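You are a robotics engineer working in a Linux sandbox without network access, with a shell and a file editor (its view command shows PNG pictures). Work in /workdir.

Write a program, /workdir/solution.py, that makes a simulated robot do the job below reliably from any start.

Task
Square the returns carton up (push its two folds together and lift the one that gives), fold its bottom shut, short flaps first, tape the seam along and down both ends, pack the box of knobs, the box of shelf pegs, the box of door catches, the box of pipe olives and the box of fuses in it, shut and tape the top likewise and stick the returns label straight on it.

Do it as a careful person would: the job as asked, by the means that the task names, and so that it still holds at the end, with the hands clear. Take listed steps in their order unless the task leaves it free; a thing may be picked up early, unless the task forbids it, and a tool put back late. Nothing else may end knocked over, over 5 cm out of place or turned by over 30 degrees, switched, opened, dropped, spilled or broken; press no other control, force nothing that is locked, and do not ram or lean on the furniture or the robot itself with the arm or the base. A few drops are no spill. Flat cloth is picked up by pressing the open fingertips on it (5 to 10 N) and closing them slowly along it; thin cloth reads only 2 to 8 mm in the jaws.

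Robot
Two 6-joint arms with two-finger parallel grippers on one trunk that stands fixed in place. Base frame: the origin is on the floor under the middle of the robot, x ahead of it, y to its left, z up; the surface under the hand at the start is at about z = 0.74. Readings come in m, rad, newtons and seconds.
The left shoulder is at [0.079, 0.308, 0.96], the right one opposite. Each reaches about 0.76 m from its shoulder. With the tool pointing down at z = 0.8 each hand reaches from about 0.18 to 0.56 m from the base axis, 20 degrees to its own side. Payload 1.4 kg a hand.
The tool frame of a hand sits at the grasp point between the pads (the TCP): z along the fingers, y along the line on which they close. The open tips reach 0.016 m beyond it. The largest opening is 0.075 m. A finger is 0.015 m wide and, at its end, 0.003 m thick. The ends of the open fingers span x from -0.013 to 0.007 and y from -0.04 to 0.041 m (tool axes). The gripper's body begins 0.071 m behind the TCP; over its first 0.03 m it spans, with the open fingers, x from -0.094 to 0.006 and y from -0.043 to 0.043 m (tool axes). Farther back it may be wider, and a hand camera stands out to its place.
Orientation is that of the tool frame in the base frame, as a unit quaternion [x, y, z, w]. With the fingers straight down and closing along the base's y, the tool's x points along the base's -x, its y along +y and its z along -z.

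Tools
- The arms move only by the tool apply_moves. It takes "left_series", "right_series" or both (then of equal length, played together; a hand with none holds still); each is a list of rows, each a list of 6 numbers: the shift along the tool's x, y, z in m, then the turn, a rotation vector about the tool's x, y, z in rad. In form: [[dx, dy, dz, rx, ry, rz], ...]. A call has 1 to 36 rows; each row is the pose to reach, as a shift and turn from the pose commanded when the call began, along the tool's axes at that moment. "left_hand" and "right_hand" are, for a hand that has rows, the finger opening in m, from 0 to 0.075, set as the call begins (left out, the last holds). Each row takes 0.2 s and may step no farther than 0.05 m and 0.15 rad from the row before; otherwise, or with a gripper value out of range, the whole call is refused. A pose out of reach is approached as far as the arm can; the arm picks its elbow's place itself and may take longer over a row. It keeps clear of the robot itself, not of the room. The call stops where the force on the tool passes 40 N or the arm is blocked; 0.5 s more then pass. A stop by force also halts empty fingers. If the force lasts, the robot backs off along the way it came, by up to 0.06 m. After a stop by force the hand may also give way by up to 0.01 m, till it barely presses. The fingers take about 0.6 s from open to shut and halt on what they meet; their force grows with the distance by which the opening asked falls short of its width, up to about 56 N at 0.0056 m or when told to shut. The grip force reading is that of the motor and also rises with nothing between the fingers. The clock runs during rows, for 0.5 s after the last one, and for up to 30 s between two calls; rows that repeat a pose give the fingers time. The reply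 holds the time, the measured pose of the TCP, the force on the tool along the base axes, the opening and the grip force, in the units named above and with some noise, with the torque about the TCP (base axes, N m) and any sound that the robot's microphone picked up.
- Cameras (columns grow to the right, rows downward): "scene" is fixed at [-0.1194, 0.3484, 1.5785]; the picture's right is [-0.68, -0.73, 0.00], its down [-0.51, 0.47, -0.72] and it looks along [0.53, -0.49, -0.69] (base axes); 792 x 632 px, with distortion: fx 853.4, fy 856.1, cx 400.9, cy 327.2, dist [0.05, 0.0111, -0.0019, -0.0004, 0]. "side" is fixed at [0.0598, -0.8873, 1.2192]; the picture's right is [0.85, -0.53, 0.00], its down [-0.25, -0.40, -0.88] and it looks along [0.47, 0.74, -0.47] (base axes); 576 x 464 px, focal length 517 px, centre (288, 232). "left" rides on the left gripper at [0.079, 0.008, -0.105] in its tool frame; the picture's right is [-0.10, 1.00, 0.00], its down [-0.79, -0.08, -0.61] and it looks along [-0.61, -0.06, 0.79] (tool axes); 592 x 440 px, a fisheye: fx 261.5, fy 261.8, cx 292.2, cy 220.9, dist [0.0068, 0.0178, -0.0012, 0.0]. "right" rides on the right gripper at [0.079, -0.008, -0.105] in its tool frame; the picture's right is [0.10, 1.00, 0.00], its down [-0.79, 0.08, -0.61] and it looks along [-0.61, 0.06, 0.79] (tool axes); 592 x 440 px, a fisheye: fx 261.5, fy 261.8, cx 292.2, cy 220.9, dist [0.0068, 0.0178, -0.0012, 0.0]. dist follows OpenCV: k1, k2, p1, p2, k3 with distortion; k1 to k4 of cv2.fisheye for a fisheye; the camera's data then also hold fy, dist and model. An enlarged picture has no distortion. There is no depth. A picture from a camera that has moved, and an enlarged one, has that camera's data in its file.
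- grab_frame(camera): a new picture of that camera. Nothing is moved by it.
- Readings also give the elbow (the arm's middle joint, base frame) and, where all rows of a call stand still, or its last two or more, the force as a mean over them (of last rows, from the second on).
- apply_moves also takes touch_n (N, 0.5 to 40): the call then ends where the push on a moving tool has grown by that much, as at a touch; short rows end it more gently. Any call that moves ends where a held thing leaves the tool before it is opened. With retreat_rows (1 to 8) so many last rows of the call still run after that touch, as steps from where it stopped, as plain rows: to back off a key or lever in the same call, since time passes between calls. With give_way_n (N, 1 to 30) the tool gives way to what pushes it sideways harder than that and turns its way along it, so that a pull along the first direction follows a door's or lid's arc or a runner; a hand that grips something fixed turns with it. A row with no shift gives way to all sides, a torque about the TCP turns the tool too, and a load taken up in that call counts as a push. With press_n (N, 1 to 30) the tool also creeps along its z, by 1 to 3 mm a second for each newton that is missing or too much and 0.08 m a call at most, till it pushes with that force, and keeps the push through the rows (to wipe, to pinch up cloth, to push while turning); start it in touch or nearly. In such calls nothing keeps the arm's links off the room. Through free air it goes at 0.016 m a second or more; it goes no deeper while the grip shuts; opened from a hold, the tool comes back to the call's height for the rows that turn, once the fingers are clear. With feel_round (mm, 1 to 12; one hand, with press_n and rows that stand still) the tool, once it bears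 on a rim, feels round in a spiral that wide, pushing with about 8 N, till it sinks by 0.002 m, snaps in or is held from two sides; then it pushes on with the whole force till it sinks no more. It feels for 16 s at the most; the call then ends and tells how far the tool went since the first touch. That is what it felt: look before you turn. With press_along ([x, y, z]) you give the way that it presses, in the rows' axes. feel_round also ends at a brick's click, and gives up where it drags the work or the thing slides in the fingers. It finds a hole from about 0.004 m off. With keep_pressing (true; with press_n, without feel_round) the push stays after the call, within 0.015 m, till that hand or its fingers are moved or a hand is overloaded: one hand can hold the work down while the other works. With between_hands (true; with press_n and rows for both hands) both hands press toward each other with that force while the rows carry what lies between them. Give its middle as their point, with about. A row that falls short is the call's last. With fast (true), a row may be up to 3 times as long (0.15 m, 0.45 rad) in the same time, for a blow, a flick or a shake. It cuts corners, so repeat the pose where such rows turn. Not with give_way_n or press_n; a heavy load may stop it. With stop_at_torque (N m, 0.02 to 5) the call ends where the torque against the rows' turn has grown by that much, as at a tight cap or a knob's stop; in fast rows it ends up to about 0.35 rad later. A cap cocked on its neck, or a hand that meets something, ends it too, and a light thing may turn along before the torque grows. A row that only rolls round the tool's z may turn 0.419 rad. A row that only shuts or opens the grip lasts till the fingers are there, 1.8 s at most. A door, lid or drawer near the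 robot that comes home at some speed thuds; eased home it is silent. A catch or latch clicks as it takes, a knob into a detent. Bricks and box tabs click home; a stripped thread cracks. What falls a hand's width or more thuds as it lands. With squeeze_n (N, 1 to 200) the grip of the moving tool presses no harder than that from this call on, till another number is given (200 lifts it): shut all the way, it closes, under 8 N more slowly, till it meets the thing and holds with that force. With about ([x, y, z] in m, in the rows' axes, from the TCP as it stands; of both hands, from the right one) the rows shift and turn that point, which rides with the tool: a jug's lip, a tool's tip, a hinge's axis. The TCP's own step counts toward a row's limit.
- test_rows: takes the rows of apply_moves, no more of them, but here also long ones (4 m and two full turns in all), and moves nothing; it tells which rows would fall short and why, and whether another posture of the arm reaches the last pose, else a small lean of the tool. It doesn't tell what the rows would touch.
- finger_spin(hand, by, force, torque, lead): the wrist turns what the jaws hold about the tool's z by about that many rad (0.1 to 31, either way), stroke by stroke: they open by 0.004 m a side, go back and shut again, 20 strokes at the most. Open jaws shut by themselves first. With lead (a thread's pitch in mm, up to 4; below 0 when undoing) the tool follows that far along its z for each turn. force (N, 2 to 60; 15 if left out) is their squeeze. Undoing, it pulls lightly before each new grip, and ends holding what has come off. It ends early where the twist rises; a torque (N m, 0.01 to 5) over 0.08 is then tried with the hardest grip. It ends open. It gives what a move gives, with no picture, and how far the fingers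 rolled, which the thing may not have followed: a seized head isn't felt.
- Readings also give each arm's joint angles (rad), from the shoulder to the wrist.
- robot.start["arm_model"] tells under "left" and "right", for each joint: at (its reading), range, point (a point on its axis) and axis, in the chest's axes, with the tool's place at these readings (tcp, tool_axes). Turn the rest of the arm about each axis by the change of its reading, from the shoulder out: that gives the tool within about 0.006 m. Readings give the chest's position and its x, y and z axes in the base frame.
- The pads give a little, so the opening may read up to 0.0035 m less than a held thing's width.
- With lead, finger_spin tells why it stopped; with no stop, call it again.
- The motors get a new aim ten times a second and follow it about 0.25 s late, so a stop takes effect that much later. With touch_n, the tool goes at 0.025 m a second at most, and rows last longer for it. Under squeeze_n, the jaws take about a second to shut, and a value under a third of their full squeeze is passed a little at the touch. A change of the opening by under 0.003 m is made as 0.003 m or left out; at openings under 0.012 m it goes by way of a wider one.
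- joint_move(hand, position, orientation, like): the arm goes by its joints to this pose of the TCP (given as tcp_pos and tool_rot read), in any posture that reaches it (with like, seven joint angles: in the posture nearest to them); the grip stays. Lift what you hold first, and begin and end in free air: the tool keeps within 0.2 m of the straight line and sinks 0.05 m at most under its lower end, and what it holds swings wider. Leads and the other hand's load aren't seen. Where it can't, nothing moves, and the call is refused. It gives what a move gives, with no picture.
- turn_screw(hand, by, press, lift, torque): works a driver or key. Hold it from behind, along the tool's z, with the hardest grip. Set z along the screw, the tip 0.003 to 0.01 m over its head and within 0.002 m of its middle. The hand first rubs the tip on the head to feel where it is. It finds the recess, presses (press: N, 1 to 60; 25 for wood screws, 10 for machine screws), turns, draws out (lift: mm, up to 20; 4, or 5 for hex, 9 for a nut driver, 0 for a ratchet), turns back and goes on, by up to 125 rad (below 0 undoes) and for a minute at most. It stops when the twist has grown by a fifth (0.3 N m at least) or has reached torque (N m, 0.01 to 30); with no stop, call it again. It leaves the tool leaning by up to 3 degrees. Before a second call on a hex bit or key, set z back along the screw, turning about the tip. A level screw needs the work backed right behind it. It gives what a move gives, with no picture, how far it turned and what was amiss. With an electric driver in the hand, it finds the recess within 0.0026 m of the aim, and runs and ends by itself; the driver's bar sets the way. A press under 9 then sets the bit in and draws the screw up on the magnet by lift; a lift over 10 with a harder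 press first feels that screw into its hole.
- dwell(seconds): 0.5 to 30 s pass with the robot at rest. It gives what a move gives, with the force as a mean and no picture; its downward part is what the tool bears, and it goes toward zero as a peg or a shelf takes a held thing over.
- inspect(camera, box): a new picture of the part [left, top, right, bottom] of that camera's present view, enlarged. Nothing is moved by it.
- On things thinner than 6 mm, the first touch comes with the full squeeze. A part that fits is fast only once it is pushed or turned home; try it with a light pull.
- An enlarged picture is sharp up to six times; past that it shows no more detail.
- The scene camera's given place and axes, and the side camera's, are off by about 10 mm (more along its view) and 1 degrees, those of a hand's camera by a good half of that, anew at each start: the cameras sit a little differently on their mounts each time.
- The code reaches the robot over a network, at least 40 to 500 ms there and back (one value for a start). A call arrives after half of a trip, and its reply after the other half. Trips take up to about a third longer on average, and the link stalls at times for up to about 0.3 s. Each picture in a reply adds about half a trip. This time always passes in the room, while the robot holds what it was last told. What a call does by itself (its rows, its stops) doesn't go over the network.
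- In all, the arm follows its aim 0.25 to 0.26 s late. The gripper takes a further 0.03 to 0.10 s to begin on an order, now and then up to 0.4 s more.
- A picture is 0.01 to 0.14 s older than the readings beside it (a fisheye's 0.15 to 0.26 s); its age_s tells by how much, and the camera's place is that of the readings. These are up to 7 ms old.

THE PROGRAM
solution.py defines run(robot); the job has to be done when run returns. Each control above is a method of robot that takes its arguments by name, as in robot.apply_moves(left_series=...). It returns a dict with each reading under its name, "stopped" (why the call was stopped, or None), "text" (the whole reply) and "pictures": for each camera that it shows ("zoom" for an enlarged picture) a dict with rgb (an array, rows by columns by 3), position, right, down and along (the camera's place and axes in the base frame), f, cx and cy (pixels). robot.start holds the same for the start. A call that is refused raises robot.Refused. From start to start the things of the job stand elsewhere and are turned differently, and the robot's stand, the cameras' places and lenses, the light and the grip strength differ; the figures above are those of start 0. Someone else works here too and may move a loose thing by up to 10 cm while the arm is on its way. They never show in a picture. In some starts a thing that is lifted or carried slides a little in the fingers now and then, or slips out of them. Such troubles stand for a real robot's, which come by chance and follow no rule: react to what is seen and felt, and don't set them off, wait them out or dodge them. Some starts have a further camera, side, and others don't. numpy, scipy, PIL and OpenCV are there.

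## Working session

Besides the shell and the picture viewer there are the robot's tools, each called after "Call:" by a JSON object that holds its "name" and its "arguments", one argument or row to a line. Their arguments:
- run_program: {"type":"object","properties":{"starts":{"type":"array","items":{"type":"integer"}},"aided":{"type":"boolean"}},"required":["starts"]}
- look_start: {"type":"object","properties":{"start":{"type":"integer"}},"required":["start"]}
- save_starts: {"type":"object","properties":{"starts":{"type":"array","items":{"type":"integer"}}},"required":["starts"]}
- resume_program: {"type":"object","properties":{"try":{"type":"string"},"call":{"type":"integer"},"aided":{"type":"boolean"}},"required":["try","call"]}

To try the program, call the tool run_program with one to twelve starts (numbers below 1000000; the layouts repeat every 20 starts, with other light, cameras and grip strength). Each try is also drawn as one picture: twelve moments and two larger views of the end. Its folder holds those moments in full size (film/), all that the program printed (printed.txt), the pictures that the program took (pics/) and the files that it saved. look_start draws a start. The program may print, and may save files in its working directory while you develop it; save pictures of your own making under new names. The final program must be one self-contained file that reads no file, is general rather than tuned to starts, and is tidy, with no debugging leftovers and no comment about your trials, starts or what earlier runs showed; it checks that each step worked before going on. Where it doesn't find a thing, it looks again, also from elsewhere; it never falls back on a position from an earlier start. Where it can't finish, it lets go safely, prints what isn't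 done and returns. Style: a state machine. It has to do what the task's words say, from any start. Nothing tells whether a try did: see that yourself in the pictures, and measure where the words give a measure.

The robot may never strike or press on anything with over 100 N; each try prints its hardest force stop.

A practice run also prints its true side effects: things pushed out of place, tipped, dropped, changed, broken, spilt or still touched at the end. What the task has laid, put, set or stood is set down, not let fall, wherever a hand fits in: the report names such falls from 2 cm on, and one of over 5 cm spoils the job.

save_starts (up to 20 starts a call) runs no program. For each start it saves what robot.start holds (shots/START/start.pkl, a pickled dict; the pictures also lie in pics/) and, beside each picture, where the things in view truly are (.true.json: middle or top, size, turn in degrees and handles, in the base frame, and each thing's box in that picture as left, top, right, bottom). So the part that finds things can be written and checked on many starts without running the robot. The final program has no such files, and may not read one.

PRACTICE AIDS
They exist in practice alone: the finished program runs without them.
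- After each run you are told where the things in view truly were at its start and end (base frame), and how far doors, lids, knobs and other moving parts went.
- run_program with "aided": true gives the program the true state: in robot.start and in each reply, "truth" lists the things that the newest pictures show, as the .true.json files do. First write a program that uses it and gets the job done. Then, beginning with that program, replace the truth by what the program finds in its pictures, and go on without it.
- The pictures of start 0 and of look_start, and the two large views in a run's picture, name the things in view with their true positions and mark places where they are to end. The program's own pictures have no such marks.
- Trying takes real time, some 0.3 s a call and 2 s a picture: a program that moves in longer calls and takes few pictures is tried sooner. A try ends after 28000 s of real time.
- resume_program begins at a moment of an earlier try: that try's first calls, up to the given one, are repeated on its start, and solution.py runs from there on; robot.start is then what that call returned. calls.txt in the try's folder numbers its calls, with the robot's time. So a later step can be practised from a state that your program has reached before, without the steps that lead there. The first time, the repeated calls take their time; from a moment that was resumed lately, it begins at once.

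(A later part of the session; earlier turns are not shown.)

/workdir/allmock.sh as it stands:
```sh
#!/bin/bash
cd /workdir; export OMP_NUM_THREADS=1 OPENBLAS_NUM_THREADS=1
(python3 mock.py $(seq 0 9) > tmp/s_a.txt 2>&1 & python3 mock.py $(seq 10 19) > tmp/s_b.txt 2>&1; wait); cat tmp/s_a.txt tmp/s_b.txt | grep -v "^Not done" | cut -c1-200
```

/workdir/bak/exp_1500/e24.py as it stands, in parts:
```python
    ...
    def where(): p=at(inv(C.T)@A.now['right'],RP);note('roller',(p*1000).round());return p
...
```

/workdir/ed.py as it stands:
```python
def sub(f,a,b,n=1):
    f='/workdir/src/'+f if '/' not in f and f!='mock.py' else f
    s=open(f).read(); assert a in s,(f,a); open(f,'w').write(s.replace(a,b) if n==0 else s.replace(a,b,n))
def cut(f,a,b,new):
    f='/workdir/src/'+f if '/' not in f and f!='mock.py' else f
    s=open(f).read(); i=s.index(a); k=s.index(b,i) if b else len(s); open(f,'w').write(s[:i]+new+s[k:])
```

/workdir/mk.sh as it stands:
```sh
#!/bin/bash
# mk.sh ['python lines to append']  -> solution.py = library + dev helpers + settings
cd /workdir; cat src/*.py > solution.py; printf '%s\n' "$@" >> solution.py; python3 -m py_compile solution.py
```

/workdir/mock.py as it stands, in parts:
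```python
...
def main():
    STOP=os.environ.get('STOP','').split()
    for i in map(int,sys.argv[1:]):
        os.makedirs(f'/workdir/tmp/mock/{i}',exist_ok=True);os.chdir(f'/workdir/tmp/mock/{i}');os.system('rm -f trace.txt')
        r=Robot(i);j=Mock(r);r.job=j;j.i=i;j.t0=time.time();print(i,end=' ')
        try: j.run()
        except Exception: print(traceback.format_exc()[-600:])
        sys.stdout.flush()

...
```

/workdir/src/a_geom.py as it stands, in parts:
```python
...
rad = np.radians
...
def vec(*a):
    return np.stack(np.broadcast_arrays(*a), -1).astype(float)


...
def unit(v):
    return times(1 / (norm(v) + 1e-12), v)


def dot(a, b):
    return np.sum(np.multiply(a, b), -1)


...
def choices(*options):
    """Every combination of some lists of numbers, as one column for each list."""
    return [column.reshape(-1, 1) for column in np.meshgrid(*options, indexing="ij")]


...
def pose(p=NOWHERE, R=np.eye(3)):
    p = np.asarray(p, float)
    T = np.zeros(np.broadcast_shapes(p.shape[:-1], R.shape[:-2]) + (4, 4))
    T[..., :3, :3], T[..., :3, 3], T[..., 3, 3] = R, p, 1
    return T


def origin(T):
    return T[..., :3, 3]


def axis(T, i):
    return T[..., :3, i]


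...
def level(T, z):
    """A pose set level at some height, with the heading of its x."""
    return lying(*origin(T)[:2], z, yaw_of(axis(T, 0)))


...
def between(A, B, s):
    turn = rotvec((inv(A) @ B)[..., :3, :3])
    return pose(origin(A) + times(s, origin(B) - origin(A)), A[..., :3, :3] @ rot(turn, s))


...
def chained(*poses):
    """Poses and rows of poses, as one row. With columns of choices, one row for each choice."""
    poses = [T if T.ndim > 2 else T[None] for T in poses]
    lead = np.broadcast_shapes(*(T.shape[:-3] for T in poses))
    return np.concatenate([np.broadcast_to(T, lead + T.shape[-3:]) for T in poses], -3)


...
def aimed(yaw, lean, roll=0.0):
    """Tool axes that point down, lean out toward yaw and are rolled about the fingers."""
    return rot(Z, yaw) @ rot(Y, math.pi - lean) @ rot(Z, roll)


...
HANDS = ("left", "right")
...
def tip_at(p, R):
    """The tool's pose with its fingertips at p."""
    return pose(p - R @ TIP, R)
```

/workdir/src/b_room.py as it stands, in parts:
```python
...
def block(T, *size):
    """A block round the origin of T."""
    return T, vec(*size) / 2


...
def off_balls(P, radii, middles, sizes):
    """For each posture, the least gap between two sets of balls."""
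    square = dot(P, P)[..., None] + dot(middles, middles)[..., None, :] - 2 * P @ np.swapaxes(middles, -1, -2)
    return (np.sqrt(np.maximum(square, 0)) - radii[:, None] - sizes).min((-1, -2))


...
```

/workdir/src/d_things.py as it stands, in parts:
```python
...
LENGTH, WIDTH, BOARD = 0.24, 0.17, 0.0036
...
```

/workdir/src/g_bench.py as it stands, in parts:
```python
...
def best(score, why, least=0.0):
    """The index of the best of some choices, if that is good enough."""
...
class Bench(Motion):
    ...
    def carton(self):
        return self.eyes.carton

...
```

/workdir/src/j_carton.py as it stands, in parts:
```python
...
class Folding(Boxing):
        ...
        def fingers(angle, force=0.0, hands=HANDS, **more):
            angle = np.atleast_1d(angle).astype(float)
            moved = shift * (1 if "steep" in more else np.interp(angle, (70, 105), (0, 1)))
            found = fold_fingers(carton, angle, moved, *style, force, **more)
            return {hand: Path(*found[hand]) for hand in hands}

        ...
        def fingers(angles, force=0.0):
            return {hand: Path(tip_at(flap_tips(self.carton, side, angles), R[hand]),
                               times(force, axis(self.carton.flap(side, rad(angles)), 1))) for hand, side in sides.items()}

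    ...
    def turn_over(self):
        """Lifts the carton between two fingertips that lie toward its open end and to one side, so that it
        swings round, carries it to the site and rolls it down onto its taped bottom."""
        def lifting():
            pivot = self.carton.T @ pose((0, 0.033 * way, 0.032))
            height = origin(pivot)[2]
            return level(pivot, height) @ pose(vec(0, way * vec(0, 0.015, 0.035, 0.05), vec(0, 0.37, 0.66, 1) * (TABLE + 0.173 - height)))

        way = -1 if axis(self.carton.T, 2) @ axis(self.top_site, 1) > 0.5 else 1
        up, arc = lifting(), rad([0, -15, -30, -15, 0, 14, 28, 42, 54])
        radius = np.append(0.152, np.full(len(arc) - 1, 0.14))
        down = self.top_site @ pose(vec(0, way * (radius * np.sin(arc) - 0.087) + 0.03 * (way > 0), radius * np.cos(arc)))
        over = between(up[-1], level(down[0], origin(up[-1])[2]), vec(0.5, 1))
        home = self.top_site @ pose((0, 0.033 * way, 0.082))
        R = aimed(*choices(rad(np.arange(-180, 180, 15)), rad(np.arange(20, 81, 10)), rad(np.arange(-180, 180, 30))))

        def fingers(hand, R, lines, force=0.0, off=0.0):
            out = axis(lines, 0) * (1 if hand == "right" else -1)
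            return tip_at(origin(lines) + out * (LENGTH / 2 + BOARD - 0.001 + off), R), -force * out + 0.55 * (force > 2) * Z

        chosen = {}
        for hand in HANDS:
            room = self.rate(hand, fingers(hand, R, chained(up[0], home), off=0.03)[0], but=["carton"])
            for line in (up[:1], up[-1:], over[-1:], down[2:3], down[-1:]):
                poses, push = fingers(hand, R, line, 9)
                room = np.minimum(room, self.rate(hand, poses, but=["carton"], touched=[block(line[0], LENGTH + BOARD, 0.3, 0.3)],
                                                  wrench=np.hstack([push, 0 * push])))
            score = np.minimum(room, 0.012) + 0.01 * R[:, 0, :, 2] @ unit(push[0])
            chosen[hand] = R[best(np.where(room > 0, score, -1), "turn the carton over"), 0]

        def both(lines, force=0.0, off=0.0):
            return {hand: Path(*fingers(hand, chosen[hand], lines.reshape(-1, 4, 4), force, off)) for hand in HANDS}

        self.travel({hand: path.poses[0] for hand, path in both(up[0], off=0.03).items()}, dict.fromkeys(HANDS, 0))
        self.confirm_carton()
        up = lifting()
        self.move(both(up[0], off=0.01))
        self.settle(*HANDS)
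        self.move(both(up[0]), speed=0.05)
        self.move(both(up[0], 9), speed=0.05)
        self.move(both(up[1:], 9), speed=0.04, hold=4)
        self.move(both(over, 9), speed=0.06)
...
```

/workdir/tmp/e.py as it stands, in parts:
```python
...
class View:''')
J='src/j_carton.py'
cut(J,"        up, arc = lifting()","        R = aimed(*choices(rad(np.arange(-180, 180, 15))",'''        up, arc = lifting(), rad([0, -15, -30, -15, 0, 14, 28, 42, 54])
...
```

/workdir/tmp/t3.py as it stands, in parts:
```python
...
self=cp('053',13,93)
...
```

```bash
cd /workdir && cat > tmp/e1.py <<'E'
from ed import *
sub('b_room.py','''    square = dot(P, P)''','''    if P.ndim > middles.ndim == 2 and len(P) > 1 and P.size * len(sizes) > 6e6:
        return np.concatenate([off_balls(half, radii, middles, sizes) for half in np.array_split(P, 2)])
    square = dot(P, P)''')
sub('mock.py',"        sys.stdout.flush()","        import resource;print('   mem',resource.getrusage(0).ru_maxrss//1000) if i%10==9 else 0;sys.stdout.flush()")
E
./py tmp/e1.py; ./mk.sh && time ./allmock.sh | grep -v "is packed"; grep -h "!!!" tmp/mock/*/trace.txt | sort | uniq -c | head;  grep -h "plan turn" tmp/mock/*/trace.txt | sort | uniq -c | sort -k7 | head -20; cat src/i_boxes.py
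```

```text
   mem 381
   mem 381
      1 !!! REACH left -0.1 push_pair 2422
      1 !!! REACH left -0.1 travel 686
      1 !!! limit left [-0.75  1.13  0.24  1.42  0.1  -0.25]
      1   plan turn the carton over: 0.0141 (6 of 2016)
      1   plan turn the carton over: 0.0171 (10 of 2016)
      6   plan turn the carton over: 0.0171 (11 of 2016)
     12   plan turn the carton over: 0.0177 (11 of 2016)
      2   plan turn the carton over: 0.0203 (43 of 2016)
      2   plan turn the carton over: 0.0203 (44 of 2016)
      1   plan turn the carton over: 0.0203 (46 of 2016)
      1   plan turn the carton over: 0.0203 (50 of 2016)
      3   plan turn the carton over: 0.0203 (51 of 2016)
      3   plan turn the carton over: 0.0203 (53 of 2016)
      1   plan turn the carton over: 0.0203 (54 of 2016)
      1   plan turn the carton over: 0.0203 (55 of 2016)
      1   plan turn the carton over: 0.0203 (61 of 2016)
      2   plan turn the carton over: 0.0203 (64 of 2016)
      1   plan turn the carton over: 0.0203 (73 of 2016)
      1   plan turn the carton over: 0.0205 (55 of 2016)
      1   plan turn the carton over: 0.0211 (58 of 2016)


# ----------------------------------------------------------------------------
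# The small boxes: out of the way first, into the carton later.
# ----------------------------------------------------------------------------
ANY_LEAN, UPRIGHT = rad([0, 15, 28, 37, 44, 50, 55]), rad([0, 6, 12])
BITE = 0.018

# Three boxes go side by side and two on top of them, all in the middle of the carton, where the short
# flaps don't reach. For each: its place across the carton, the box under it, and the hand's lean off the wall.
STOWAGE = {"knobs": (0.051, None, rad(12)), "shelf pegs": (-0.003, None, 0.0), "door catches": (-0.054, None, rad(-13)),
           "pipe olives": (0.044, "knobs", rad(7)), "fuses": (-0.046, "door catches", rad(-8))}


def box_grips(box, leans, lengthwise=False, skews=(0,), stretch=(0,)):
    """Tool poses in a box's frame, the skews that they are taken with, and the opening for them.
    A stretched grip takes the box nearer to its top and to the end that faces the hand."""
    yaw, lean, roll, skew, stretch = choices(vec(0, math.pi) + lengthwise * SHUT, leans, (0, math.pi), skews, stretch)
    keep = (((lean > 0) | (roll == 0)) & ((lean > 0.7) | (stretch == 0)))[:, 0]
    back = stretch * (box.size[int(lengthwise)] / 2 - 0.012)
    p = times(box.size[2] / 2 - BITE + 0.006 * stretch + TIP[2] * np.cos(lean), Z) - times(back, heading(yaw))
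    return pose(p, aimed(yaw, lean, roll))[keep], skew[keep], min(OPEN, box.size[1 - lengthwise] + 0.026)


def lean_of(T):
    return np.arccos(np.clip(-T[..., 2, 2], -1, 1))


class Boxing(Surveying):
    def rate_grips(self, hand, name, poses, opening, but=(), solid=()):
        """How well a hand can come down on a box in each of some poses."""
        return self.rate(hand, chained(hovering(poses, 0.06), poses), opening, ("table", name, *but), solid,
                         touched=self.room["table"])

    def ways_to_pick(self, hand, name, leans, plain=False):
        """The best few ways for a hand to take a box, as (score, grip, opening, skew)."""
        box, ways = self.things[name], []
        for lengthwise in (False, True)[:1 if plain or box.size[0] > 0.066 else 2]:
            grips, skews, opening = box_grips(box, leans, lengthwise, rad([0, -12, 12] + [-24, 24] * (not lengthwise)), (0, 0.5, 1))
            room = self.rate_grips(hand, name, box.T @ pose(R=rot(Z, skews)) @ grips, opening)
            cost = lean_of(grips) + 3 * np.abs(skews) + 3 * lengthwise + 60 * norm(origin(grips)[..., :2])
            score = np.minimum(room, 0.012) - 0.003 * cost[:, 0] + self.whim(len(room))
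            ways += [(score[k], grips[k, 0], opening, skews[k, 0]) for k in np.flatnonzero(room > 0.001)]
        return sorted(ways, key=lambda way: -way[0])

    def reach_of(self, hand, name, places, leans, **room):
        """How well a hand could take a box from each of some places."""
        grips, _, opening = box_grips(self.things[name], leans)
        poses = (places[:, None, None] @ grips).reshape(-1, 1, 4, 4)
        return self.rate_grips(hand, name, poses, opening, **room).reshape(len(places), len(grips)).max(1)

    def spots(self, name, margin, but, also=()):
        """Free places on the table for a box."""
        box, ((front, _), (right, left)) = self.things[name], self.table
        x, y, yaw = choices(np.arange(front + 0.03, 0.7, 0.02), np.arange(max(right, -0.6), left, 0.02), rad(np.arange(0, 180, 30)))
        places = lying(x, y, origin(box.T)[2], yaw)[:, 0]
        gun = [(T, half + 0.04) for T, half in self.room[GUN]]
        places = places[self.free_places(box, places, margin, but, [*also, *gun])]
        return np.random.default_rng(0).permutation(places)[:900]

    def ranks(self, name, places, **room):
        """For a box at each of some places: 3 if the right hand can take it upright, 2 if it can by leaning,
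        1 if only the left hand can, else 0."""
        ranks = np.zeros(len(places))
        for rank, hand, leans in ((3, "right", UPRIGHT[:2]), (2, "right", ANY_LEAN[1:]), (1, "left", ANY_LEAN)):
            left = np.flatnonzero(ranks == 0)
            ranks[left[self.reach_of(hand, name, places[left], leans, **room) > 0.004]] = rank
        return ranks

    def plan_shuttle(self, name, places, worth):
        """The best way to take a box to one of some places with one hand, as (score, hand, way, place)."""
        places, worth = places[worth > 0], worth[worth > 0] - 0.01 * gap(places[worth > 0], self.things[name].T)[0]
        places, worth = np.concatenate([places, places @ pose(R=rot(Z, math.pi))]), np.tile(worth, 2)
        plans = [(-1, None, None, None)]
        for hand in HANDS * bool(len(places)):
            for way in self.ways_to_pick(hand, name, ANY_LEAN)[:8]:
                room = self.rate_grips(hand, name, (places @ way[1])[:, None], way[2])
                score = np.where(room > 0.003, way[0] + np.minimum(room, 0.015) + worth + 0.1, -1)
                plans.append((score.max(), hand, way, places[np.argmax(score)]))
        return max(plans, key=lambda plan: plan[0])

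    def shuttle(self, name, plan):
        _, hand, (_, grip, opening, skew), place = plan
        note(f"  shuttle {name} by {hand} lean {deg(lean_of(grip)):.0f} skew {deg(skew):.0f} to", origin(place).round(3), deg(yaw_of(axis(place, 0))).round())  # DEV
        self.pick(hand, name, grip, opening, skew)
        self.put(hand, place, opening)

    def loose_boxes(self):
        return [name for name in BOXES if name in self.room]

    def make_room(self, zone, opened, but=()):
        """Moves the boxes out of some blocks, to where they can be taken while the open carton stands as given."""
        def in_the_way(name):
            later = self.ranks(name, self.things[name].T[None], but=["carton", *BOXES], solid=opened.blocks())
            return off_blocks(spread(self.room[name]), zone).min() < 0.004 or not later[0]

        for _ in range(2 * len(BOXES)):
            waiting = [name for name in self.loose_boxes() if name not in but and in_the_way(name)]
            if not waiting:
                return
            for margin, name in [(margin, name) for margin in (0.028, 0.016) for name in waiting]:
                places = self.spots(name, margin, [name], zone)
                ranks = self.ranks(name, places, but=["carton"], solid=opened.blocks())
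                plan = self.plan_shuttle(name, places, 0.01 * ranks)
                if plan[0] > 0:
                    self.shuttle(name, plan)
                    break
            else:
                zone = zone + [block(self.things[name].T, 0.28, 0.28, 0.2) for name in waiting]
        raise Trouble(f"there is no way to move the {waiting[0]} aside")

    def slot(self, name):
        """Where a box is to lie, in the carton's frame."""
        across, under, _ = STOWAGE[name]
        floor = BOARD / 2 - HINGE[0] + (self.things[under].size[2] if under else 0)
        return pose((0, across, floor + self.things[name].size[2] / 2))

    def load(self):
        """The blocks of the boxes that are in the carton."""
        return [block(self.carton.T @ T, *self.things[name].size) for name, T in self.packed.items()]

    def lowering(self, name, grip):
        """Tool poses from over the flaps down to a box's place, for the box lying either way round."""
        across, _, lean = STOWAGE[name]
        size, slot = self.things[name].size, self.slot(name)
        half, pitch = choices((0, math.pi), np.linspace(-0.21, 0.21, 8 - 1))
        sink = np.array([0, 0.55, 0.8, 1])
        lift = (size[1] * abs(math.sin(lean)) + size[0] * np.abs(np.sin(pitch))) / 2
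        top = HINGE[1] + FLAP + size[2] / 2 + 0.022
        p = vec(0, np.interp(sink, (0, 0.55, 1), (0.3, 0.6, 1)) * across, top + sink * (origin(slot)[2] + lift - top))
        R = rot(X, lean * np.interp(sink, (0, 0.55, 1), (0, 0.45, 1))) @ rot(Y, pitch) @ rot(Z, half)
        return self.carton.T @ pose(p, R) @ grip, np.abs(pitch[:, 0])

    def plan_packing(self, name, ways):
        """The best of some ways to take a box such that the right hand can set it in the carton, or None."""
        plans = []
        for way in ways:
            poses, pitch = self.lowering(name, way[1])
            room = self.rate("right", poses, self.things[name].size[1], gripped=self.carton.blocks(), but=["carton"])
            score = np.where(room > -0.008, way[0] + np.minimum(room, 0.005) - 0.03 * pitch + 0.1, -1)
            plans.append((score.max(), way, int(np.argmax(score)), room[np.argmax(score)]))
        plan = max(plans, key=lambda plan: plan[0], default=(-1,))
        note("  packing", name, round(plan[0], 4), plan[2:])  # DEV
        return plan[1:3] if plan[0] > 0 else None

    def relay(self, name):
        """Brings a box to where the right hand can take it upright, or at least take it at all."""
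        places = self.spots(name, 0.025, [name], [(T, half + 0.02) for T, half in self.room["carton"]])
        ranks = self.ranks(name, places)
        near = norm(origin(places) - SHOULDER["right"])
        within_reach = bool(self.ways_to_pick("right", name, ANY_LEAN))
        plan = self.plan_shuttle(name, places, (ranks > 1 + within_reach) * (0.03 * ranks - 0.05 * np.abs(near - 0.46)))
        if plan[0] > 0:
            self.shuttle(name, plan)
        else:
            self.make_room([block(self.things[name].T, 0.28, 0.28, 0.2)], self.carton, [name])

    def pack(self, name):
        """Sets one box in its place in the carton."""
        for relays in range(4):
            plan = self.plan_packing(name, self.ways_to_pick("right", name, UPRIGHT, plain=True))
            if plan is not None:
                break
            if relays == 3:
                raise Trouble(f"the right hand can't pack the {name}")
            self.relay(name)
        (_, grip, opening, skew), k = plan
        self.pick("right", name, grip, opening, skew)
        self.approach("right", self.lowering(name, grip)[0][k], margin=0.018)
        self.confirm_carton()
        self.check_hold("right")
        poses, width = self.lowering(name, grip)[0][k], self.things[name].size[1]
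        self.move({"right": chained(poses[:3], between(poses[2], poses[3], 0.6))})
        self.settle("right")
        self.move({"right": raised(poses[3], -0.003)}, speed=0.04, hold=1)
        short = origin(self.arms["right"].now)[2] - origin(poses[3])[2]
        note(f"  {name} short by {short:.4f}")  # DEV
        if short > 0.016:
            self.move({"right": poses[::-1]})
            raise Trouble(f"the {name} has met something in the carton")
        self.release("right", self.carton.T @ self.slot(name), width + 0.007)
        del self.room[name]
        self.packed[name] = self.slot(name)
        self.move({"right": chained(backed(poses[3], 0.025), poses[1::-1])})
        self.check_packed(name)

    def look_inside(self, box):
        """A view of the place in the carton where a box should lie, and what may hide it there."""
        self.face("right", corners(box.blocks())[1::2], Z, 0.97)
        return [self.eyes.take("right")], [*self.carton.blocks(), *self.load()]

    def check_packed(self, name):
        """Sees how a box has come to lie in the carton."""
        box = self.things[name].placed(self.carton.T @ self.packed.pop(name))
        views, hiding = self.look_inside(box)
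        fit = self.eyes.refine(box, views, doubt(0.005, 0.08, 0.003, 0.03), hiding, starts=(16, 1))
        self.show(f"packed {name}", views, fit)  # DEV
        self.packed[name] = inv(self.carton.T) @ (fit.thing.T if fit.share > 0.4 else box.T)
        if fit.share < 0.15:
            self.find(name)

    def find(self, name):
        """A box that isn't on the table, and was last over the carton, has gone into it."""
        x, y, _ = at(inv(self.carton.T), origin(self.things[name].T))
        try:
            super().find(name)
            self.packed.pop(name, None)
        except Trouble:
            if name not in BOXES or self.state is not State.PACK or max(abs(x) - LENGTH / 2, abs(y) - WIDTH / 2) > 0.03:
                raise
            del self.room[name]
            self.packed.setdefault(name, self.slot(name))
real	2m43.994s
user	5m18.301s
sys	0m4.879s
```

```bash
cd /workdir && cat > tmp/e1.py <<'E'
from ed import *
cut('j_carton.py','''        way = -1 if axis(self.carton.T, 2)''','''        def both(lines''','''        def fingers(hand, R, lines, force=0.0, off=0.0):
            out = axis(lines, 0) * (1 if hand == "right" else -1)
            return tip_at(origin(lines) + out * (LENGTH / 2 + BOARD - 0.001 + off), R), -force * out + 0.55 * (force > 2) * Z

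        def rate(hand):
            room = self.rate(hand, fingers(hand, R, chained(up[0], home), off=0.03)[0], but=["carton"])
            for line in (up[:1], up[-1:], over[-1:], down[2:3], down[-1:]):
                poses, push = fingers(hand, R, line, 9)
                room = np.minimum(room, self.rate(hand, poses, but=["carton"], touched=[block(line[0], LENGTH + BOARD, 0.3, 0.3)],
                                                  wrench=np.hstack([push, 0 * push])))
            return np.where(room > 0, np.minimum(room, 0.012) + 0.01 * R[:, 0, :, 2] @ unit(push[0]) + 0.01, -1)

        way = -1 if axis(self.carton.T, 2) @ axis(self.top_site, 1) > 0.5 else 1
        up, home = lifting(), self.top_site @ pose((0, 0.033 * way, 0.082))
        R = aimed(*choices(rad(np.arange(-180, 180, 15)), rad(np.arange(20, 81, 10)), rad(np.arange(-180, 180, 30))))
        for back, farther in ((-30, 0.03), (-30, 0.015), (-20, 0.015), (-15, 0)):
            arc, radius = rad([0, back / 2, back, back / 2, 0, 14, 28, 42, 54]), np.append(0.152, np.full(8, 0.14))
            down = self.top_site @ pose(vec(0, way * (radius * np.sin(arc) - 0.087) + farther * (way > 0), radius * np.cos(arc)))
            over = between(up[-1], level(down[0], origin(up[-1])[2]), vec(0.5, 1))
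            scores = {hand: rate(hand) for hand in HANDS}
            if min(map(max, scores.values())) > 0:
                break
        chosen = {hand: R[best(score, "turn the carton over"), 0] for hand, score in scores.items()}

''')
E
./py tmp/e1.py; ./mk.sh && STOP=PACK python3 mock.py 3 && grep "turn the" tmp/mock/3/trace.txt; ./mk.sh "TRIES=3"
```

```text
3 The carton is packed, taped and labelled.
  plan turn the carton over: 0.0303 (53 of 2016)
  plan turn the carton over: 0.0277 (11 of 2016)
```

Call:
{"name": "run_program", "arguments": {
  "starts": [9,36],
  "aided": true
}}

```text
start 9: the program ran to its end; ended at 276 s after 220 calls; force stops 0; side effects: none; picture: runs/059_start9/film.png
truly, at the start (base frame, m): returns carton middle [0.443, -0.173, 0.742], turned -94.0 degrees; box of knobs middle [0.452, 0.019, 0.758], turned 102.0 degrees; returns carton inside top [0.398, -0.17, 0.828], turned -94.0 degrees; box of shelf pegs middle [0.37, 0.151, 0.755], turned 1.0 degrees; box of door catches middle [0.395, 0.24, 0.757], turned 126.0 degrees; box of pipe olives middle [0.707, -0.035, 0.756], turned 94.0 degrees; box of fuses middle [0.623, 0.043, 0.754], turned -170.0 degrees; returns label middle [0.567, 0.215, 0.815], turned -95.0 degrees; returns carton front bottom flap middle [0.349, -0.166, 0.742], turned to 0.0 degrees (shut 90.0, open 0.0); returns carton left bottom flap middle [0.356, -0.132, 0.749], turned to 0.0 degrees (shut 90.0, open 0.0); returns carton back bottom flap middle [0.337, -0.336, 0.752], turned to 0.0 degrees (shut 90.0, open 0.0); returns carton left wall middle [0.445, -0.138, 0.749], turned to 2.0 degrees (shut 90.0, open 0.0); returns carton back wall middle [0.431, -0.343,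 0.752], turned to 178.0 degrees (shut 90.0, open 0.0); returns carton right bottom flap middle [0.338, -0.371, 0.745], turned to -0.0 degrees (shut 90.0, open 0.0); returns carton right wall middle [0.428, -0.378, 0.745], turned to 2.0 degrees (shut 90.0, open 0.0); returns carton front top flap middle [0.536, -0.18, 0.742], turned to 0.0 degrees (shut 90.0, open 0.0)
truly, at the end (base frame, m): returns carton middle [0.443, -0.173, 0.742], turned -94.0 degrees; box of knobs middle [0.662, -0.319, 0.758], turned -151.0 degrees; returns carton inside top [0.398, -0.17, 0.828], turned -94.0 degrees; box of shelf pegs middle [0.37, 0.151, 0.755], turned 1.0 degrees; box of door catches middle [0.395, 0.24, 0.757], turned 126.0 degrees; box of pipe olives middle [0.707, -0.035, 0.756], turned 94.0 degrees; box of fuses middle [0.333, 0.06, 0.754], turned -150.0 degrees; returns label middle [0.567, 0.215, 0.815], turned -95.0 degrees; returns carton back wall middle [0.431, -0.343, 0.752], turned to 178.0 degrees (shut 90.0, open 0.0); returns carton back bottom flap middle [0.337, -0.336, 0.752], turned to 0.0 degrees (shut 90.0, open 0.0); returns carton right wall middle [0.428, -0.378, 0.745], turned to 2.0 degrees (shut 90.0, open 0.0); returns carton right bottom flap middle [0.338, -0.371, 0.745], turned to -0.0 degrees (shut 90.0, open 0.0); returns carton back top flap middle [0.524, -0.349, 0.752], turned to 0.0 degrees (shut 90.0, open 0.0); returns carton right top flap middle [0.518, -0.384, 0.745], turned to -0.0 degrees (shut 90.0, open 0.0); returns carton front bottom flap middle [0.349, -0.166, 0.742], turned to 0.0 degrees (shut 90.0, open 0.0); returns carton left bottom flap middle [0.356, -0.132, 0.749], turned to 0.0 degrees (shut 90.0, open 0.0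)
truly, parts that move: returns carton front bottom flap turns from 90 (shut) to 0 (open) degrees: 0 at the start, 0 to 0 on the way, 0 at the end; returns carton left bottom flap turns from 90 (shut) to 0 (open) degrees: 0 at the start, 0 to 0 on the way, 0 at the end; returns carton back bottom flap turns from 90 (shut) to 0 (open) degrees: 0 at the start, 0 to 0 on the way, 0 at the end; returns carton left wall turns from 90 (shut) to 0 (open) degrees: 2 at the start, 2 to 2 on the way, 2 at the end; returns carton back wall turns from 90 (shut) to 0 (open) degrees: 178 at the start, 178 to 178 on the way, 178 at the end; returns carton right bottom flap turns from 90 (shut) to 0 (open) degrees: -0 at the start, -0 to -0 on the way, -0 at the end; returns carton right wall turns from 90 (shut) to 0 (open) degrees: 2 at the start, 2 to 2 on the way, 2 at the end; returns carton front top flap turns from 90 (shut) to 0 (open) degrees: 0 at the start, 0 to 0 on the way, 0 at the end
While trying to find the things: the hands' cameras don't make out the carton.
While backing off: 0.0751 is not a number from 0 to 0.075.
While trying to find the things: the label can't be found.
While backing off: 0.0751 is not a number from 0 to 0.075.
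While trying to make room for the carton: there is no way to move the pipe olives aside.
While backing off: left hand out of reach, approached as far as the arm can.
While trying to make room for the carton: there is no way to move the pipe olives aside.
While trying to make room for the carton: there is no way to move the pipe olives aside.
Not done: make room for the carton; square the carton up; stand it on end; fold the bottom's short flaps; fold the bottom's long flaps; tape the bottom; turn the carton over; pack the boxes; fold the top's short flaps; fold the top's long flaps; tape the top; put the tape gun back; peel the label off; lay it on the carton; press it on.

start 36: the program ran to its end; ended at 464 s after 303 calls; force stops 0; side effects: none; picture: runs/059_start36/film.png
truly, at the start (base frame, m): returns carton middle [0.515, -0.216, 0.742], turned -103.0 degrees; box of knobs middle [0.422, 0.018, 0.758], turned -36.0 degrees; returns carton inside top [0.472, -0.206, 0.828], turned -103.0 degrees; box of shelf pegs middle [0.294, 0.18, 0.755], turned 54.0 degrees; box of door catches middle [0.384, 0.164, 0.757], turned 68.0 degrees; box of pipe olives middle [0.327, 0.005, 0.756], turned 114.0 degrees; box of fuses middle [0.588, -0.029, 0.754], turned -154.0 degrees; returns label middle [0.578, 0.118, 0.815], turned -76.0 degrees; returns carton front bottom flap middle [0.424, -0.195, 0.742], turned to 0.0 degrees (shut 90.0, open 0.0); returns carton left bottom flap middle [0.436, -0.161, 0.749], turned to 0.0 degrees (shut 90.0, open 0.0); returns carton back bottom flap middle [0.386, -0.36, 0.752], turned to 0.0 degrees (shut 90.0, open 0.0); returns carton right bottom flap middle [0.381, -0.395, 0.745], turned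 to -0.0 degrees (shut 90.0, open 0.0); returns carton left wall middle [0.523, -0.182, 0.749], turned to 2.0 degrees (shut 90.0, open 0.0); returns carton back wall middle [0.477, -0.381, 0.752], turned to 178.0 degrees (shut 90.0, open 0.0); returns carton right wall middle [0.469, -0.416, 0.745], turned to 2.0 degrees (shut 90.0, open 0.0); returns carton left top flap middle [0.611, -0.202, 0.749], turned to 0.0 degrees (shut 90.0, open 0.0)
truly, at the end (base frame, m): returns carton middle [0.323, -0.192, 0.876], turned -56.0 degrees; box of knobs middle [0.279, 0.101, 0.758], turned -59.0 degrees; returns carton inside top [0.395, -0.144, 0.921], turned -56.0 degrees; box of shelf pegs middle [0.294, 0.18, 0.755], turned 54.0 degrees; box of door catches middle [0.384, 0.164, 0.757], turned 68.0 degrees; box of pipe olives middle [0.289, -0.264, 0.756], turned 120.0 degrees; box of fuses middle [0.268, -0.356, 0.754], turned 90.0 degrees; returns label middle [0.578, 0.118, 0.815], turned -76.0 degrees; returns carton front bottom flap middle [0.351, -0.173, 0.954], turned to 51.7 degrees (shut 90.0, open 0.0); returns carton right bottom flap middle [0.442, -0.212, 0.912], turned to 104.6 degrees (shut 90.0, open 0.0); returns carton right wall middle [0.464, -0.248, 0.876], turned to 87.7 degrees (shut 90.0, open 0.0); returns carton left bottom flap middle [0.352, -0.082, 0.924], turned to 89.4 degrees (shut 90.0, open 0.0); returns carton left wall middle [0.33, -0.045, 0.876], turned to 87.7 degrees (shut 90.0, open 0.0); returns carton back bottom flap middle [0.444, -0.119, 0.955], turned to 49.2 degrees (shut 90.0, open 0.0); returns carton front top flap middle [0.323, -0.191, 0.783], turned to 0.7 degrees (shut 90.0, open 0.0); returns carton right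 top flap middle [0.464, -0.248, 0.787], turned to -0.0 degrees (shut 90.0, open 0.0)
truly, parts that move: returns carton front bottom flap turns from 90 (shut) to 0 (open) degrees: 0 at the start, -4.8 to 90.3 on the way, 51.7 at the end; returns carton left bottom flap turns from 90 (shut) to 0 (open) degrees: 0 at the start, -0.1 to 149.1 on the way, 89.4 at the end; returns carton back bottom flap turns from 90 (shut) to 0 (open) degrees: 0 at the start, -4.2 to 90.3 on the way, 49.2 at the end; returns carton right bottom flap turns from 90 (shut) to 0 (open) degrees: -0 at the start, -0.5 to 172 on the way, 104.6 at the end; returns carton left wall turns from 90 (shut) to 0 (open) degrees: 2 at the start, 2 to 135 on the way, 87.7 at the end; returns carton back wall turns from 90 (shut) to 0 (open) degrees: 178 at the start, 45 to 178 on the way, 92.3 at the end; returns carton right wall turns from 90 (shut) to 0 (open) degrees: 2 at the start, 2 to 135 on the way, 87.7 at the end; returns carton left top flap turns from 90 (shut) to 0 (open) degrees: 0 at the start, 0 to 0 on the way, -0 at the end
While trying to tape the bottom: the right hand doesn't get down round the tape gun.
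While trying to tape the bottom: the right hand doesn't get down round the tape gun.
While trying to tape the bottom: the right hand doesn't get down round the tape gun.
Not done: tape the bottom; turn the carton over; pack the boxes; fold the top's short flaps; fold the top's long flaps; tape the top; put the tape gun back; peel the label off; lay it on the carton; press it on.
```

```bash
cd /workdir; grep -v "^    \[" runs/059_start9/trace.txt | cut -c1-170 | head -70; cat src/h_survey.py
```

```text
=== SURVEY call 0 t=0.0 real 0
  see flat [1] sc share 0.95 n 154 0.95 p [ 0.467 -0.263  0.747] wall [ 0.472 -0.178  0.742] yaw -93.8 up -0.00 corner 2 flaps [0, 0, 0, 0]
  see learn [4] le share 0.66 n 136 0.66 p [ 0.465 -0.258  0.747] wall [ 0.471 -0.173  0.742] yaw -93.6 up -0.00 corner 2 flaps [0, 0, 0, 0]
  see learn [5] ri share 0.94 n 118 0.94 p [ 0.463 -0.256  0.747] wall [ 0.468 -0.172  0.742] yaw -93.7 up -0.00 corner 2 flaps [0, 0, 0, 0]
  see learn [9] le share 0.59 n 116 0.59 p [ 0.468 -0.259  0.747] wall [ 0.473 -0.174  0.742] yaw -93.5 up -0.00 corner 2 flaps [0, 0, 0, 0]
  see learn [10] ri share 0.96 n 135 0.96 p [ 0.463 -0.257  0.747] wall [ 0.468 -0.172  0.742] yaw -93.8 up -0.00 corner 2 flaps [0, 0, 0, 0]
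  see learn [13] le share 0.58 n 117 0.58 p [ 0.466 -0.259  0.747] wall [ 0.472 -0.175  0.742] yaw -93.5 up -0.00 corner 2 flaps [0, 0, 0, 0]
  see learn [14] ri share 0.98 n 151 0.98 p [ 0.463 -0.257  0.747] wall [ 0.468 -0.172  0.742] yaw -93.7 up 0.00 corner 2 flaps [0, 0, 0, 0]
  see learn [17] le share 0.60 n 117 0.60 p [ 0.466 -0.259  0.747] wall [ 0.472 -0.174  0.742] yaw -93.6 up 0.00 corner 2 flaps [0, 0, 0, 0]
  see learn [18] ri share 0.98 n 132 0.98 p [ 0.463 -0.257  0.747] wall [ 0.468 -0.172  0.742] yaw -93.7 up 0.00 corner 2 flaps [0, 0, 0, 0]
  see learn [21] le share 0.58 n 117 0.58 p [ 0.466 -0.259  0.747] wall [ 0.472 -0.175  0.742] yaw -93.6 up -0.00 corner 2 flaps [0, 0, 0, 0]
  see learn [22] ri share 0.97 n 132 0.97 p [ 0.463 -0.257  0.747] wall [ 0.468 -0.172  0.742] yaw -93.7 up 0.00 corner 2 flaps [0, 0, 0, -1]
  see learn [25] le share 0.57 n 117 0.57 p [ 0.466 -0.26   0.747] wall [ 0.472 -0.175  0.742] yaw -93.6 up -0.00 corner 2 flaps [0, 0, 0, -1]
  see learn [26] ri share 0.97 n 132 0.97 p [ 0.463 -0.257  0.747] wall [ 0.468 -0.172  0.742] yaw -93.8 up 0.00 corner 2 flaps [0, 0, 0, -1]
  see learn [29] le share 0.58 n 117 0.58 p [ 0.466 -0.26   0.747] wall [ 0.472 -0.175  0.742] yaw -93.6 up -0.00 corner 2 flaps [0, 0, 0, -1]
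  see learn [30] ri share 0.97 n 132 0.97 p [ 0.463 -0.257  0.747] wall [ 0.468 -0.172  0.742] yaw -93.8 up 0.00 corner 2 flaps [0, 0, 0, -1]
  see learn [33] le share 0.57 n 118 0.57 p [ 0.467 -0.26   0.747] wall [ 0.472 -0.175  0.742] yaw -93.6 up -0.00 corner 2 flaps [0, 0, 0, -1]
  see learn [34] ri share 0.98 n 132 0.98 p [ 0.463 -0.257  0.747] wall [ 0.468 -0.172  0.742] yaw -93.8 up 0.00 corner 2 flaps [0, 0, 0, -1]
  see learn [37] le share 0.55 n 118 0.55 p [ 0.466 -0.259  0.747] wall [ 0.472 -0.174  0.742] yaw -93.7 up 0.00 corner 2 flaps [0, 0, 0, -1]
  see learn [38] ri share 0.97 n 132 0.97 p [ 0.463 -0.257  0.747] wall [ 0.468 -0.173  0.742] yaw -93.8 up 0.00 corner 2 flaps [0, 0, -1, -1]
!!! TROUBLE SURVEY the hands' cameras don't make out the carton
!!! in recovery ease_off 0.0751 is not a number from 0 to 0.075
=== SURVEY call 40 t=43.1 real 120
  see flat [41] sc share 0.91 n 151 0.91 p [ 0.465 -0.268  0.747] wall [ 0.471 -0.183  0.742] yaw -93.8 up -0.00 corner 2 flaps [0, 0, 0, 0]
  see learn [44] le share 0.94 n 143 0.94 p [ 0.455 -0.263  0.747] wall [ 0.461 -0.178  0.742] yaw -94.0 up 0.00 corner 2 flaps [0, 0, 0, 0]
  see learn [45] ri share 1.00 n 126 1.00 p [ 0.459 -0.259  0.747] wall [ 0.465 -0.174  0.742] yaw -93.8 up 0.00 corner 2 flaps [0, 0, 0, 0]
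  see learn [49] le share 0.89 n 137 0.89 p [ 0.459 -0.257  0.747] wall [ 0.465 -0.172  0.742] yaw -93.6 up 0.00 corner 2 flaps [0, 0, 0, 0]
  see learn [50] ri share 0.94 n 111 0.94 p [ 0.459 -0.256  0.747] wall [ 0.465 -0.171  0.742] yaw -93.6 up 0.00 corner 2 flaps [0, 0, 0, 0]
  see learn [54] le share 0.93 n 120 0.93 p [ 0.459 -0.256  0.747] wall [ 0.464 -0.171  0.742] yaw -93.7 up 0.00 corner 2 flaps [0, 0, 0, 0]
  see learn [55] ri share 0.95 n 115 0.95 p [ 0.458 -0.257  0.747] wall [ 0.464 -0.172  0.742] yaw -93.7 up 0.00 corner 2 flaps [0, 0, 0, 0]
  see learn [58] le share 0.90 n 119 0.90 p [ 0.458 -0.257  0.747] wall [ 0.464 -0.172  0.742] yaw -93.7 up 0.00 corner 2 flaps [0, 0, 0, -1]
  see learn [59] ri share 0.95 n 117 0.95 p [ 0.458 -0.257  0.747] wall [ 0.463 -0.172  0.742] yaw -93.7 up 0.00 corner 2 flaps [0, 0, 0, -1]
  see learn [63] le share 0.93 n 121 0.93 p [ 0.458 -0.257  0.747] wall [ 0.463 -0.172  0.742] yaw -93.7 up 0.00 corner 2 flaps [0, 0, 0, -1]
  see learn [64] ri share 0.89 n 114 0.89 p [ 0.457 -0.257  0.747] wall [ 0.463 -0.172  0.742] yaw -93.7 up 0.00 corner 2 flaps [0, 0, 0, -1]
  see learn [67] le share 0.67 n 84 0.67 p [ 0.458 -0.258  0.747] wall [ 0.463 -0.173  0.742] yaw -93.7 up 0.00 corner 2 flaps [0, 0, 0, -1]
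  see learn [67] ri share 0.90 n 101 0.90 p [ 0.457 -0.258  0.747] wall [ 0.462 -0.173  0.742] yaw -93.7 up 0.00 corner 2 flaps [0, 0, 0, -1]
  see learn [69] sc share 0.87 n 85 0.87 p [ 0.457 -0.258  0.747] wall [ 0.462 -0.173  0.742] yaw -93.7 up 0.00 corner 2 flaps [0, 0, 0, -1]
  see learn [69] si share 0.89 n 142 0.89 p [ 0.452 -0.26   0.747] wall [ 0.457 -0.175  0.742] yaw -94.0 up 0.00 corner 2 flaps [0, 0, 0, -1]
card [ 0.784 -0.245  0.74 ] -2.0
table [[0.295, 0.9], [-0.815, 0.13]]
  see locate tape gun [69] le+ri+le+ri+le+ri+le+ri+le+ri+le+ri+sc+si share 0.90 n 188 0.84/0.88/0.96 p [ 0.593 -0.535  0.766] yaw 21.1 TRUE [0.571, -0.529, 0.769] 21.0 0
  see locate knobs [69] le+ri+le+ri+le+ri+le+ri+le+ri+le+ri+sc+si share 0.98 n 114 1.00/0.97/0.97 p [0.467 0.017 0.756] yaw 101.6 TRUE [0.452, 0.019, 0.758] 102.0 0
  see locate shelf pegs [69] le+ri+le+ri+le+ri+le+ri+le+ri+le+ri+sc+si share 0.75 n 72 1.00/0.50/0.75 p [0.384 0.149 0.755] yaw 1.1 TRUE [0.37, 0.151, 0.755] 1.0 0
  see locate door catches: nothing
  see locate pipe olives [69] le+ri+le+ri+le+ri+le+ri+le+ri+le+ri+sc+si share 0.71 n 78 0.81/0.65/0.65 p [ 0.719 -0.035  0.757] yaw 88.6 TRUE [0.707, -0.035, 0.756] 94.0 
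  see locate fuses [69] le+ri+le+ri+le+ri+le+ri+le+ri+le+ri+sc+si share 0.65 n 66 0.82/0.45/0.68 p [0.636 0.041 0.754] yaw 8.6 TRUE [0.623, 0.043, 0.754] -170.0 0
  see locate label: nothing
  see find door catches: nothing
  see find door catches: nothing
  see find door catches: nothing
  see find door catches [88] sc+si+le+ri share 0.46 n 52 0.60/0.50/0.17 p [ 0.79  -0.385  0.758] yaw 88.0 TRUE [0.395, 0.24, 0.757] 126.0 0
  see find label: nothing
  see find label: nothing
  see find label: nothing
  see find label: nothing
!!! TROUBLE SURVEY the label can't be found
!!! in recovery ease_off 0.0751 is not a number from 0 to 0.075
=== SURVEY call 109 t=126.3 real 349
  see flat [110] sc share 0.95 n 114 0.95 p [ 0.462 -0.267  0.747] wall [ 0.468 -0.182  0.742] yaw -94.1 up -0.00 corner 2 flaps [0, 0, 0, 0]
  see learn [113] le share 0.92 n 139 0.92 p [ 0.452 -0.263  0.747] wall [ 0.459 -0.179  0.742] yaw -94.2 up -0.00 corner 2 flaps [0, 0, 0, 0]
  see learn [114] ri share 0.97 n 132 0.97 p [ 0.457 -0.259  0.746] wall [ 0.463 -0.174  0.742] yaw -94.0 up 0.00 corner 2 flaps [0, 0, 0, 0]
  see learn [118] le share 0.93 n 136 0.93 p [ 0.457 -0.258  0.746] wall [ 0.462 -0.173  0.742] yaw -93.8 up 0.00 corner 2 flaps [0, 0, 0, 0]
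  see learn [119] ri share 0.93 n 108 0.93 p [ 0.457 -0.258  0.746] wall [ 0.463 -0.173  0.742] yaw -93.8 up -0.00 corner 2 flaps [0, 0, 0, 0]
  see learn [122] le share 0.94 n 139 0.94 p [ 0.456 -0.256  0.747] wall [ 0.461 -0.171  0.742] yaw -93.8 up 0.00 corner 2 flaps [0, 0, 0, 0]
  see learn [123] ri share 0.96 n 115 0.96 p [ 0.455 -0.257  0.746] wall [ 0.461 -0.172  0.742] yaw -93.7 up 0.00 corner 2 flaps [0, 0, 0, 0]
  see learn [126] le share 0.97 n 125 0.97 p [ 0.455 -0.257  0.747] wall [ 0.46  -0.172  0.742] yaw -93.7 up 0.00 corner 2 flaps [0, 0, 0, 0]
  see learn [127] ri share 0.97 n 115 0.97 p [ 0.455 -0.257  0.747] wall [ 0.46  -0.172  0.742] yaw -93.6 up 0.00 corner 2 flaps [0, 0, 0, 0]
  see learn [130] le share 0.91 n 126 0.91 p [ 0.455 -0.257  0.747] wall [ 0.46  -0.172  0.742] yaw -93.6 up 0.00 corner 2 flaps [0, 0, 0, 0]
  see learn [131] ri share 0.96 n 114 0.96 p [ 0.455 -0.257  0.747] wall [ 0.46  -0.172  0.742] yaw -93.6 up 0.00 corner 2 flaps [0, 0, 0, 0]
  see learn [134] le share 0.66 n 87 0.66 p [ 0.455 -0.256  0.747] wall [ 0.461 -0.172  0.742] yaw -93.7 up 0.00 corner 2 flaps [0, 0, 0, 0]


# ----------------------------------------------------------------------------
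# The survey: the flat carton shows the arms' errors, then everything else is found.
# ----------------------------------------------------------------------------
GUN, LABEL = "tape gun", "label"
WORK_AREA = (0.1, 0.9), (-0.9, 0.45)


def step_in(profile, places, low, high):
    """Where, between two bounds, a profile rises most."""
    rise = np.correlate(np.pad(profile, 8, "edge"), np.sign(np.arange(-8, 9)), "valid")
    return float(places[np.argmax(np.where((places > low) & (places < high), rise, -np.inf))])


class Surveying(Bench):
    def survey(self):
        self.room = {**FIXTURES, "unseen": [block(pose((0.7, 0, TABLE)), 1.1, 3, 0.2), block(pose((0.9, 0, 1)), 0.56, 3, 0.6)]}
        self.find_flat_carton()
        views = self.calibrate()
        views += self.overview(vec(0.45, 0.14, TABLE), vec(0.48, -0.58, TABLE))
        views += [self.eyes.take(name) for name in self.eyes.fixed]
        for view in views[-len(self.eyes.fixed):]:
            if not self.learn_from(view) and view.camera == "scene" and len(Outline(view, self.carton).uv) > 60:
                raise Moved("the carton has moved")
        self.eyes.pin()
        del self.room["unseen"]
        self.find_table([self.eyes.aligned(view) for view in views])
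        self.find_things(views)

    def find_flat_carton(self):
        for attempt in range(2):
            view = self.eyes.take("scene")
            fits = []
            for guess in search([view], flat_carton(0.45, -0.25, -SHUT), 0.26, rad(np.arange(-49, 50, 3.5))):
                self.eyes.expect(guess, carton_doubt(0.03, 0.04, 0.003, dict.fromkeys(range(4), 0.01)))
                fits.append((self.eyes.fit([view], starts=(24, 4, 1)), guess))
            fit, guess = max(fits, key=lambda pair: pair[0].evidence)
            self.show("flat", [view], fit)  # DEV
            if fit.share > 0.65 and fit.count > 50:
                return self.eyes.believe(fit)
            self.travel(PARKED)
        raise Trouble("the carton isn't seen")

    def learn_from(self, view):
        fit = self.eyes.fit([view], starts=(100, 10, 1))
        self.show("learn", [view], fit)  # DEV
        good = fit.count > 45 and fit.share > 0.62
        if good:
            self.eyes.believe(fit)
        return good

    def calibrate(self):
        """Looks at the carton from the postures that tell most of the arms' errors."""
        views, learnt = [], dict.fromkeys(HANDS, 0)
        for turn in range(9):
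            goals = {}
            for hand in HANDS[::1 if turn % 2 else -1]:
                target = origin(self.carton.T) + 0.05 * SIDE[hand] * Y
                other = self.swept(OTHER[hand], goals[OTHER[hand]], OPEN) if goals else None
                goals[hand] = self.vantage(hand, target, other, (0.27, 0.35, 0.43), lambda Q, T: (
                    (0.5 if turn else 0.05) * self.eyes.gains(hand, Q)
                    + 20 * np.minimum(SIDE[hand] * (origin(T)[:, 1] - target[1]) - 0.02, 0)))
            self.travel(goals)
            self.robot.dwell(seconds=0.5)
            for hand in HANDS:
                views.append(self.eyes.take(hand))
                learnt[hand] += self.learn_from(views[-1])
            if min(learnt.values()) >= 5:
                return views
        raise Trouble("the hands' cameras don't make out the carton")

    def overview(self, *targets):
        """A view of a point from each hand."""
        left = self.vantage("left", targets[0], None, (0.34, 0.42), lambda Q, T: 3 * axis(T, 2) @ -Z)
        right = self.vantage("right", targets[1], self.swept("left", left, OPEN), (0.34, 0.42), lambda Q, T: 3 * axis(T, 2) @ -Z)
        self.travel({"left": left, "right": right})
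        views = [self.eyes.take(hand) for hand in HANDS]
        for view in views:
            self.learn_from(view)
        return views

    def find_table(self, views):
        """Finds the table's front edge and its ends, and the card that stands on it."""
        P = ground(*WORK_AREA, TABLE, 0.005)
        xs, ys = P[:, 0, 0], P[0, :, 1]
        wood = mosaic(views, P, WOOD)[0]
        middle = origin(self.carton.T)
        front = step_in(wood[:, np.abs(ys - middle[1]) < 0.45].mean(1), xs, 0, middle[0] - 0.02)
        across = wood[(xs > front + 0.02) & (xs < front + 0.35)].mean(0)
        self.table = (front, 0.9), (step_in(across, ys, -1, middle[1] - 0.35), step_in(-across, ys, middle[1] + 0.35, 1))
        parts, count = ndimage.label((mosaic(views, P, WHITE)[0] > 0.55) & (P[..., 0] > middle[0] + 0.1)
                                     & (np.abs(P[..., 1] - middle[1]) < 0.4))
        card = parts == 1 + np.argmax(np.bincount(parts.ravel(), minlength=2)[1:])
        wide = np.flatnonzero(card.sum(0) > 2)
        if len(wide) > 20:
            x, y = xs[card[:, wide].argmax(0)], ys[wide]
            half = len(y) // 3
            slope = np.median((x[half:] - x[:-half]) / (y[half:] - y[:-half]))
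            y = y[np.abs(x - slope * y - np.median(x - slope * y)) < 0.02][[0, -1]].mean(), np.median(x - slope * y)
            foot = lying(y[1] + slope * y[0], y[0], TABLE, -math.atan(slope))
            self.room["card"] = [block(foot @ pose(R=rot(Y, rad(12))) @ pose((0.1, 0, 0.16)), 0.2, 0.46, 0.36)]
            note("card", origin(foot).round(3), deg(-math.atan(slope)).round())  # DEV
        note("table", np.round(self.table, 3).tolist())  # DEV

    def find_things(self, views):
        middle = origin(self.carton.T)
        (front, back), (right, left) = self.table
        wanted = [(GUN, Gun(), (right, middle[1] - 0.1))] + [(name, Box(name), (middle[1], left)) for name in BOXES]
        for name, thing, across in wanted + [(LABEL, Label(), (middle[1] + 0.1, left))]:
            found = self.eyes.locate([thing], views, (front, back), across, self.blocks((*FIXTURES, "carton")))
            self.show("locate " + name, views, self.eyes.last)  # DEV
            if found:
                self.enter(name, found)
            else:
                self.things[name] = thing.placed(shifted(thing.T, vec(middle[0], np.mean(across), 0)))
        for name in [name for name in self.things if name not in self.room]:
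            self.find(name)

    def enter(self, name, thing):
        if name == LABEL and axis(thing.T, 0)[0] < 0:
            thing = thing.placed(thing.T @ pose(R=rot(Z, math.pi)))
        super().enter(name, thing)
```

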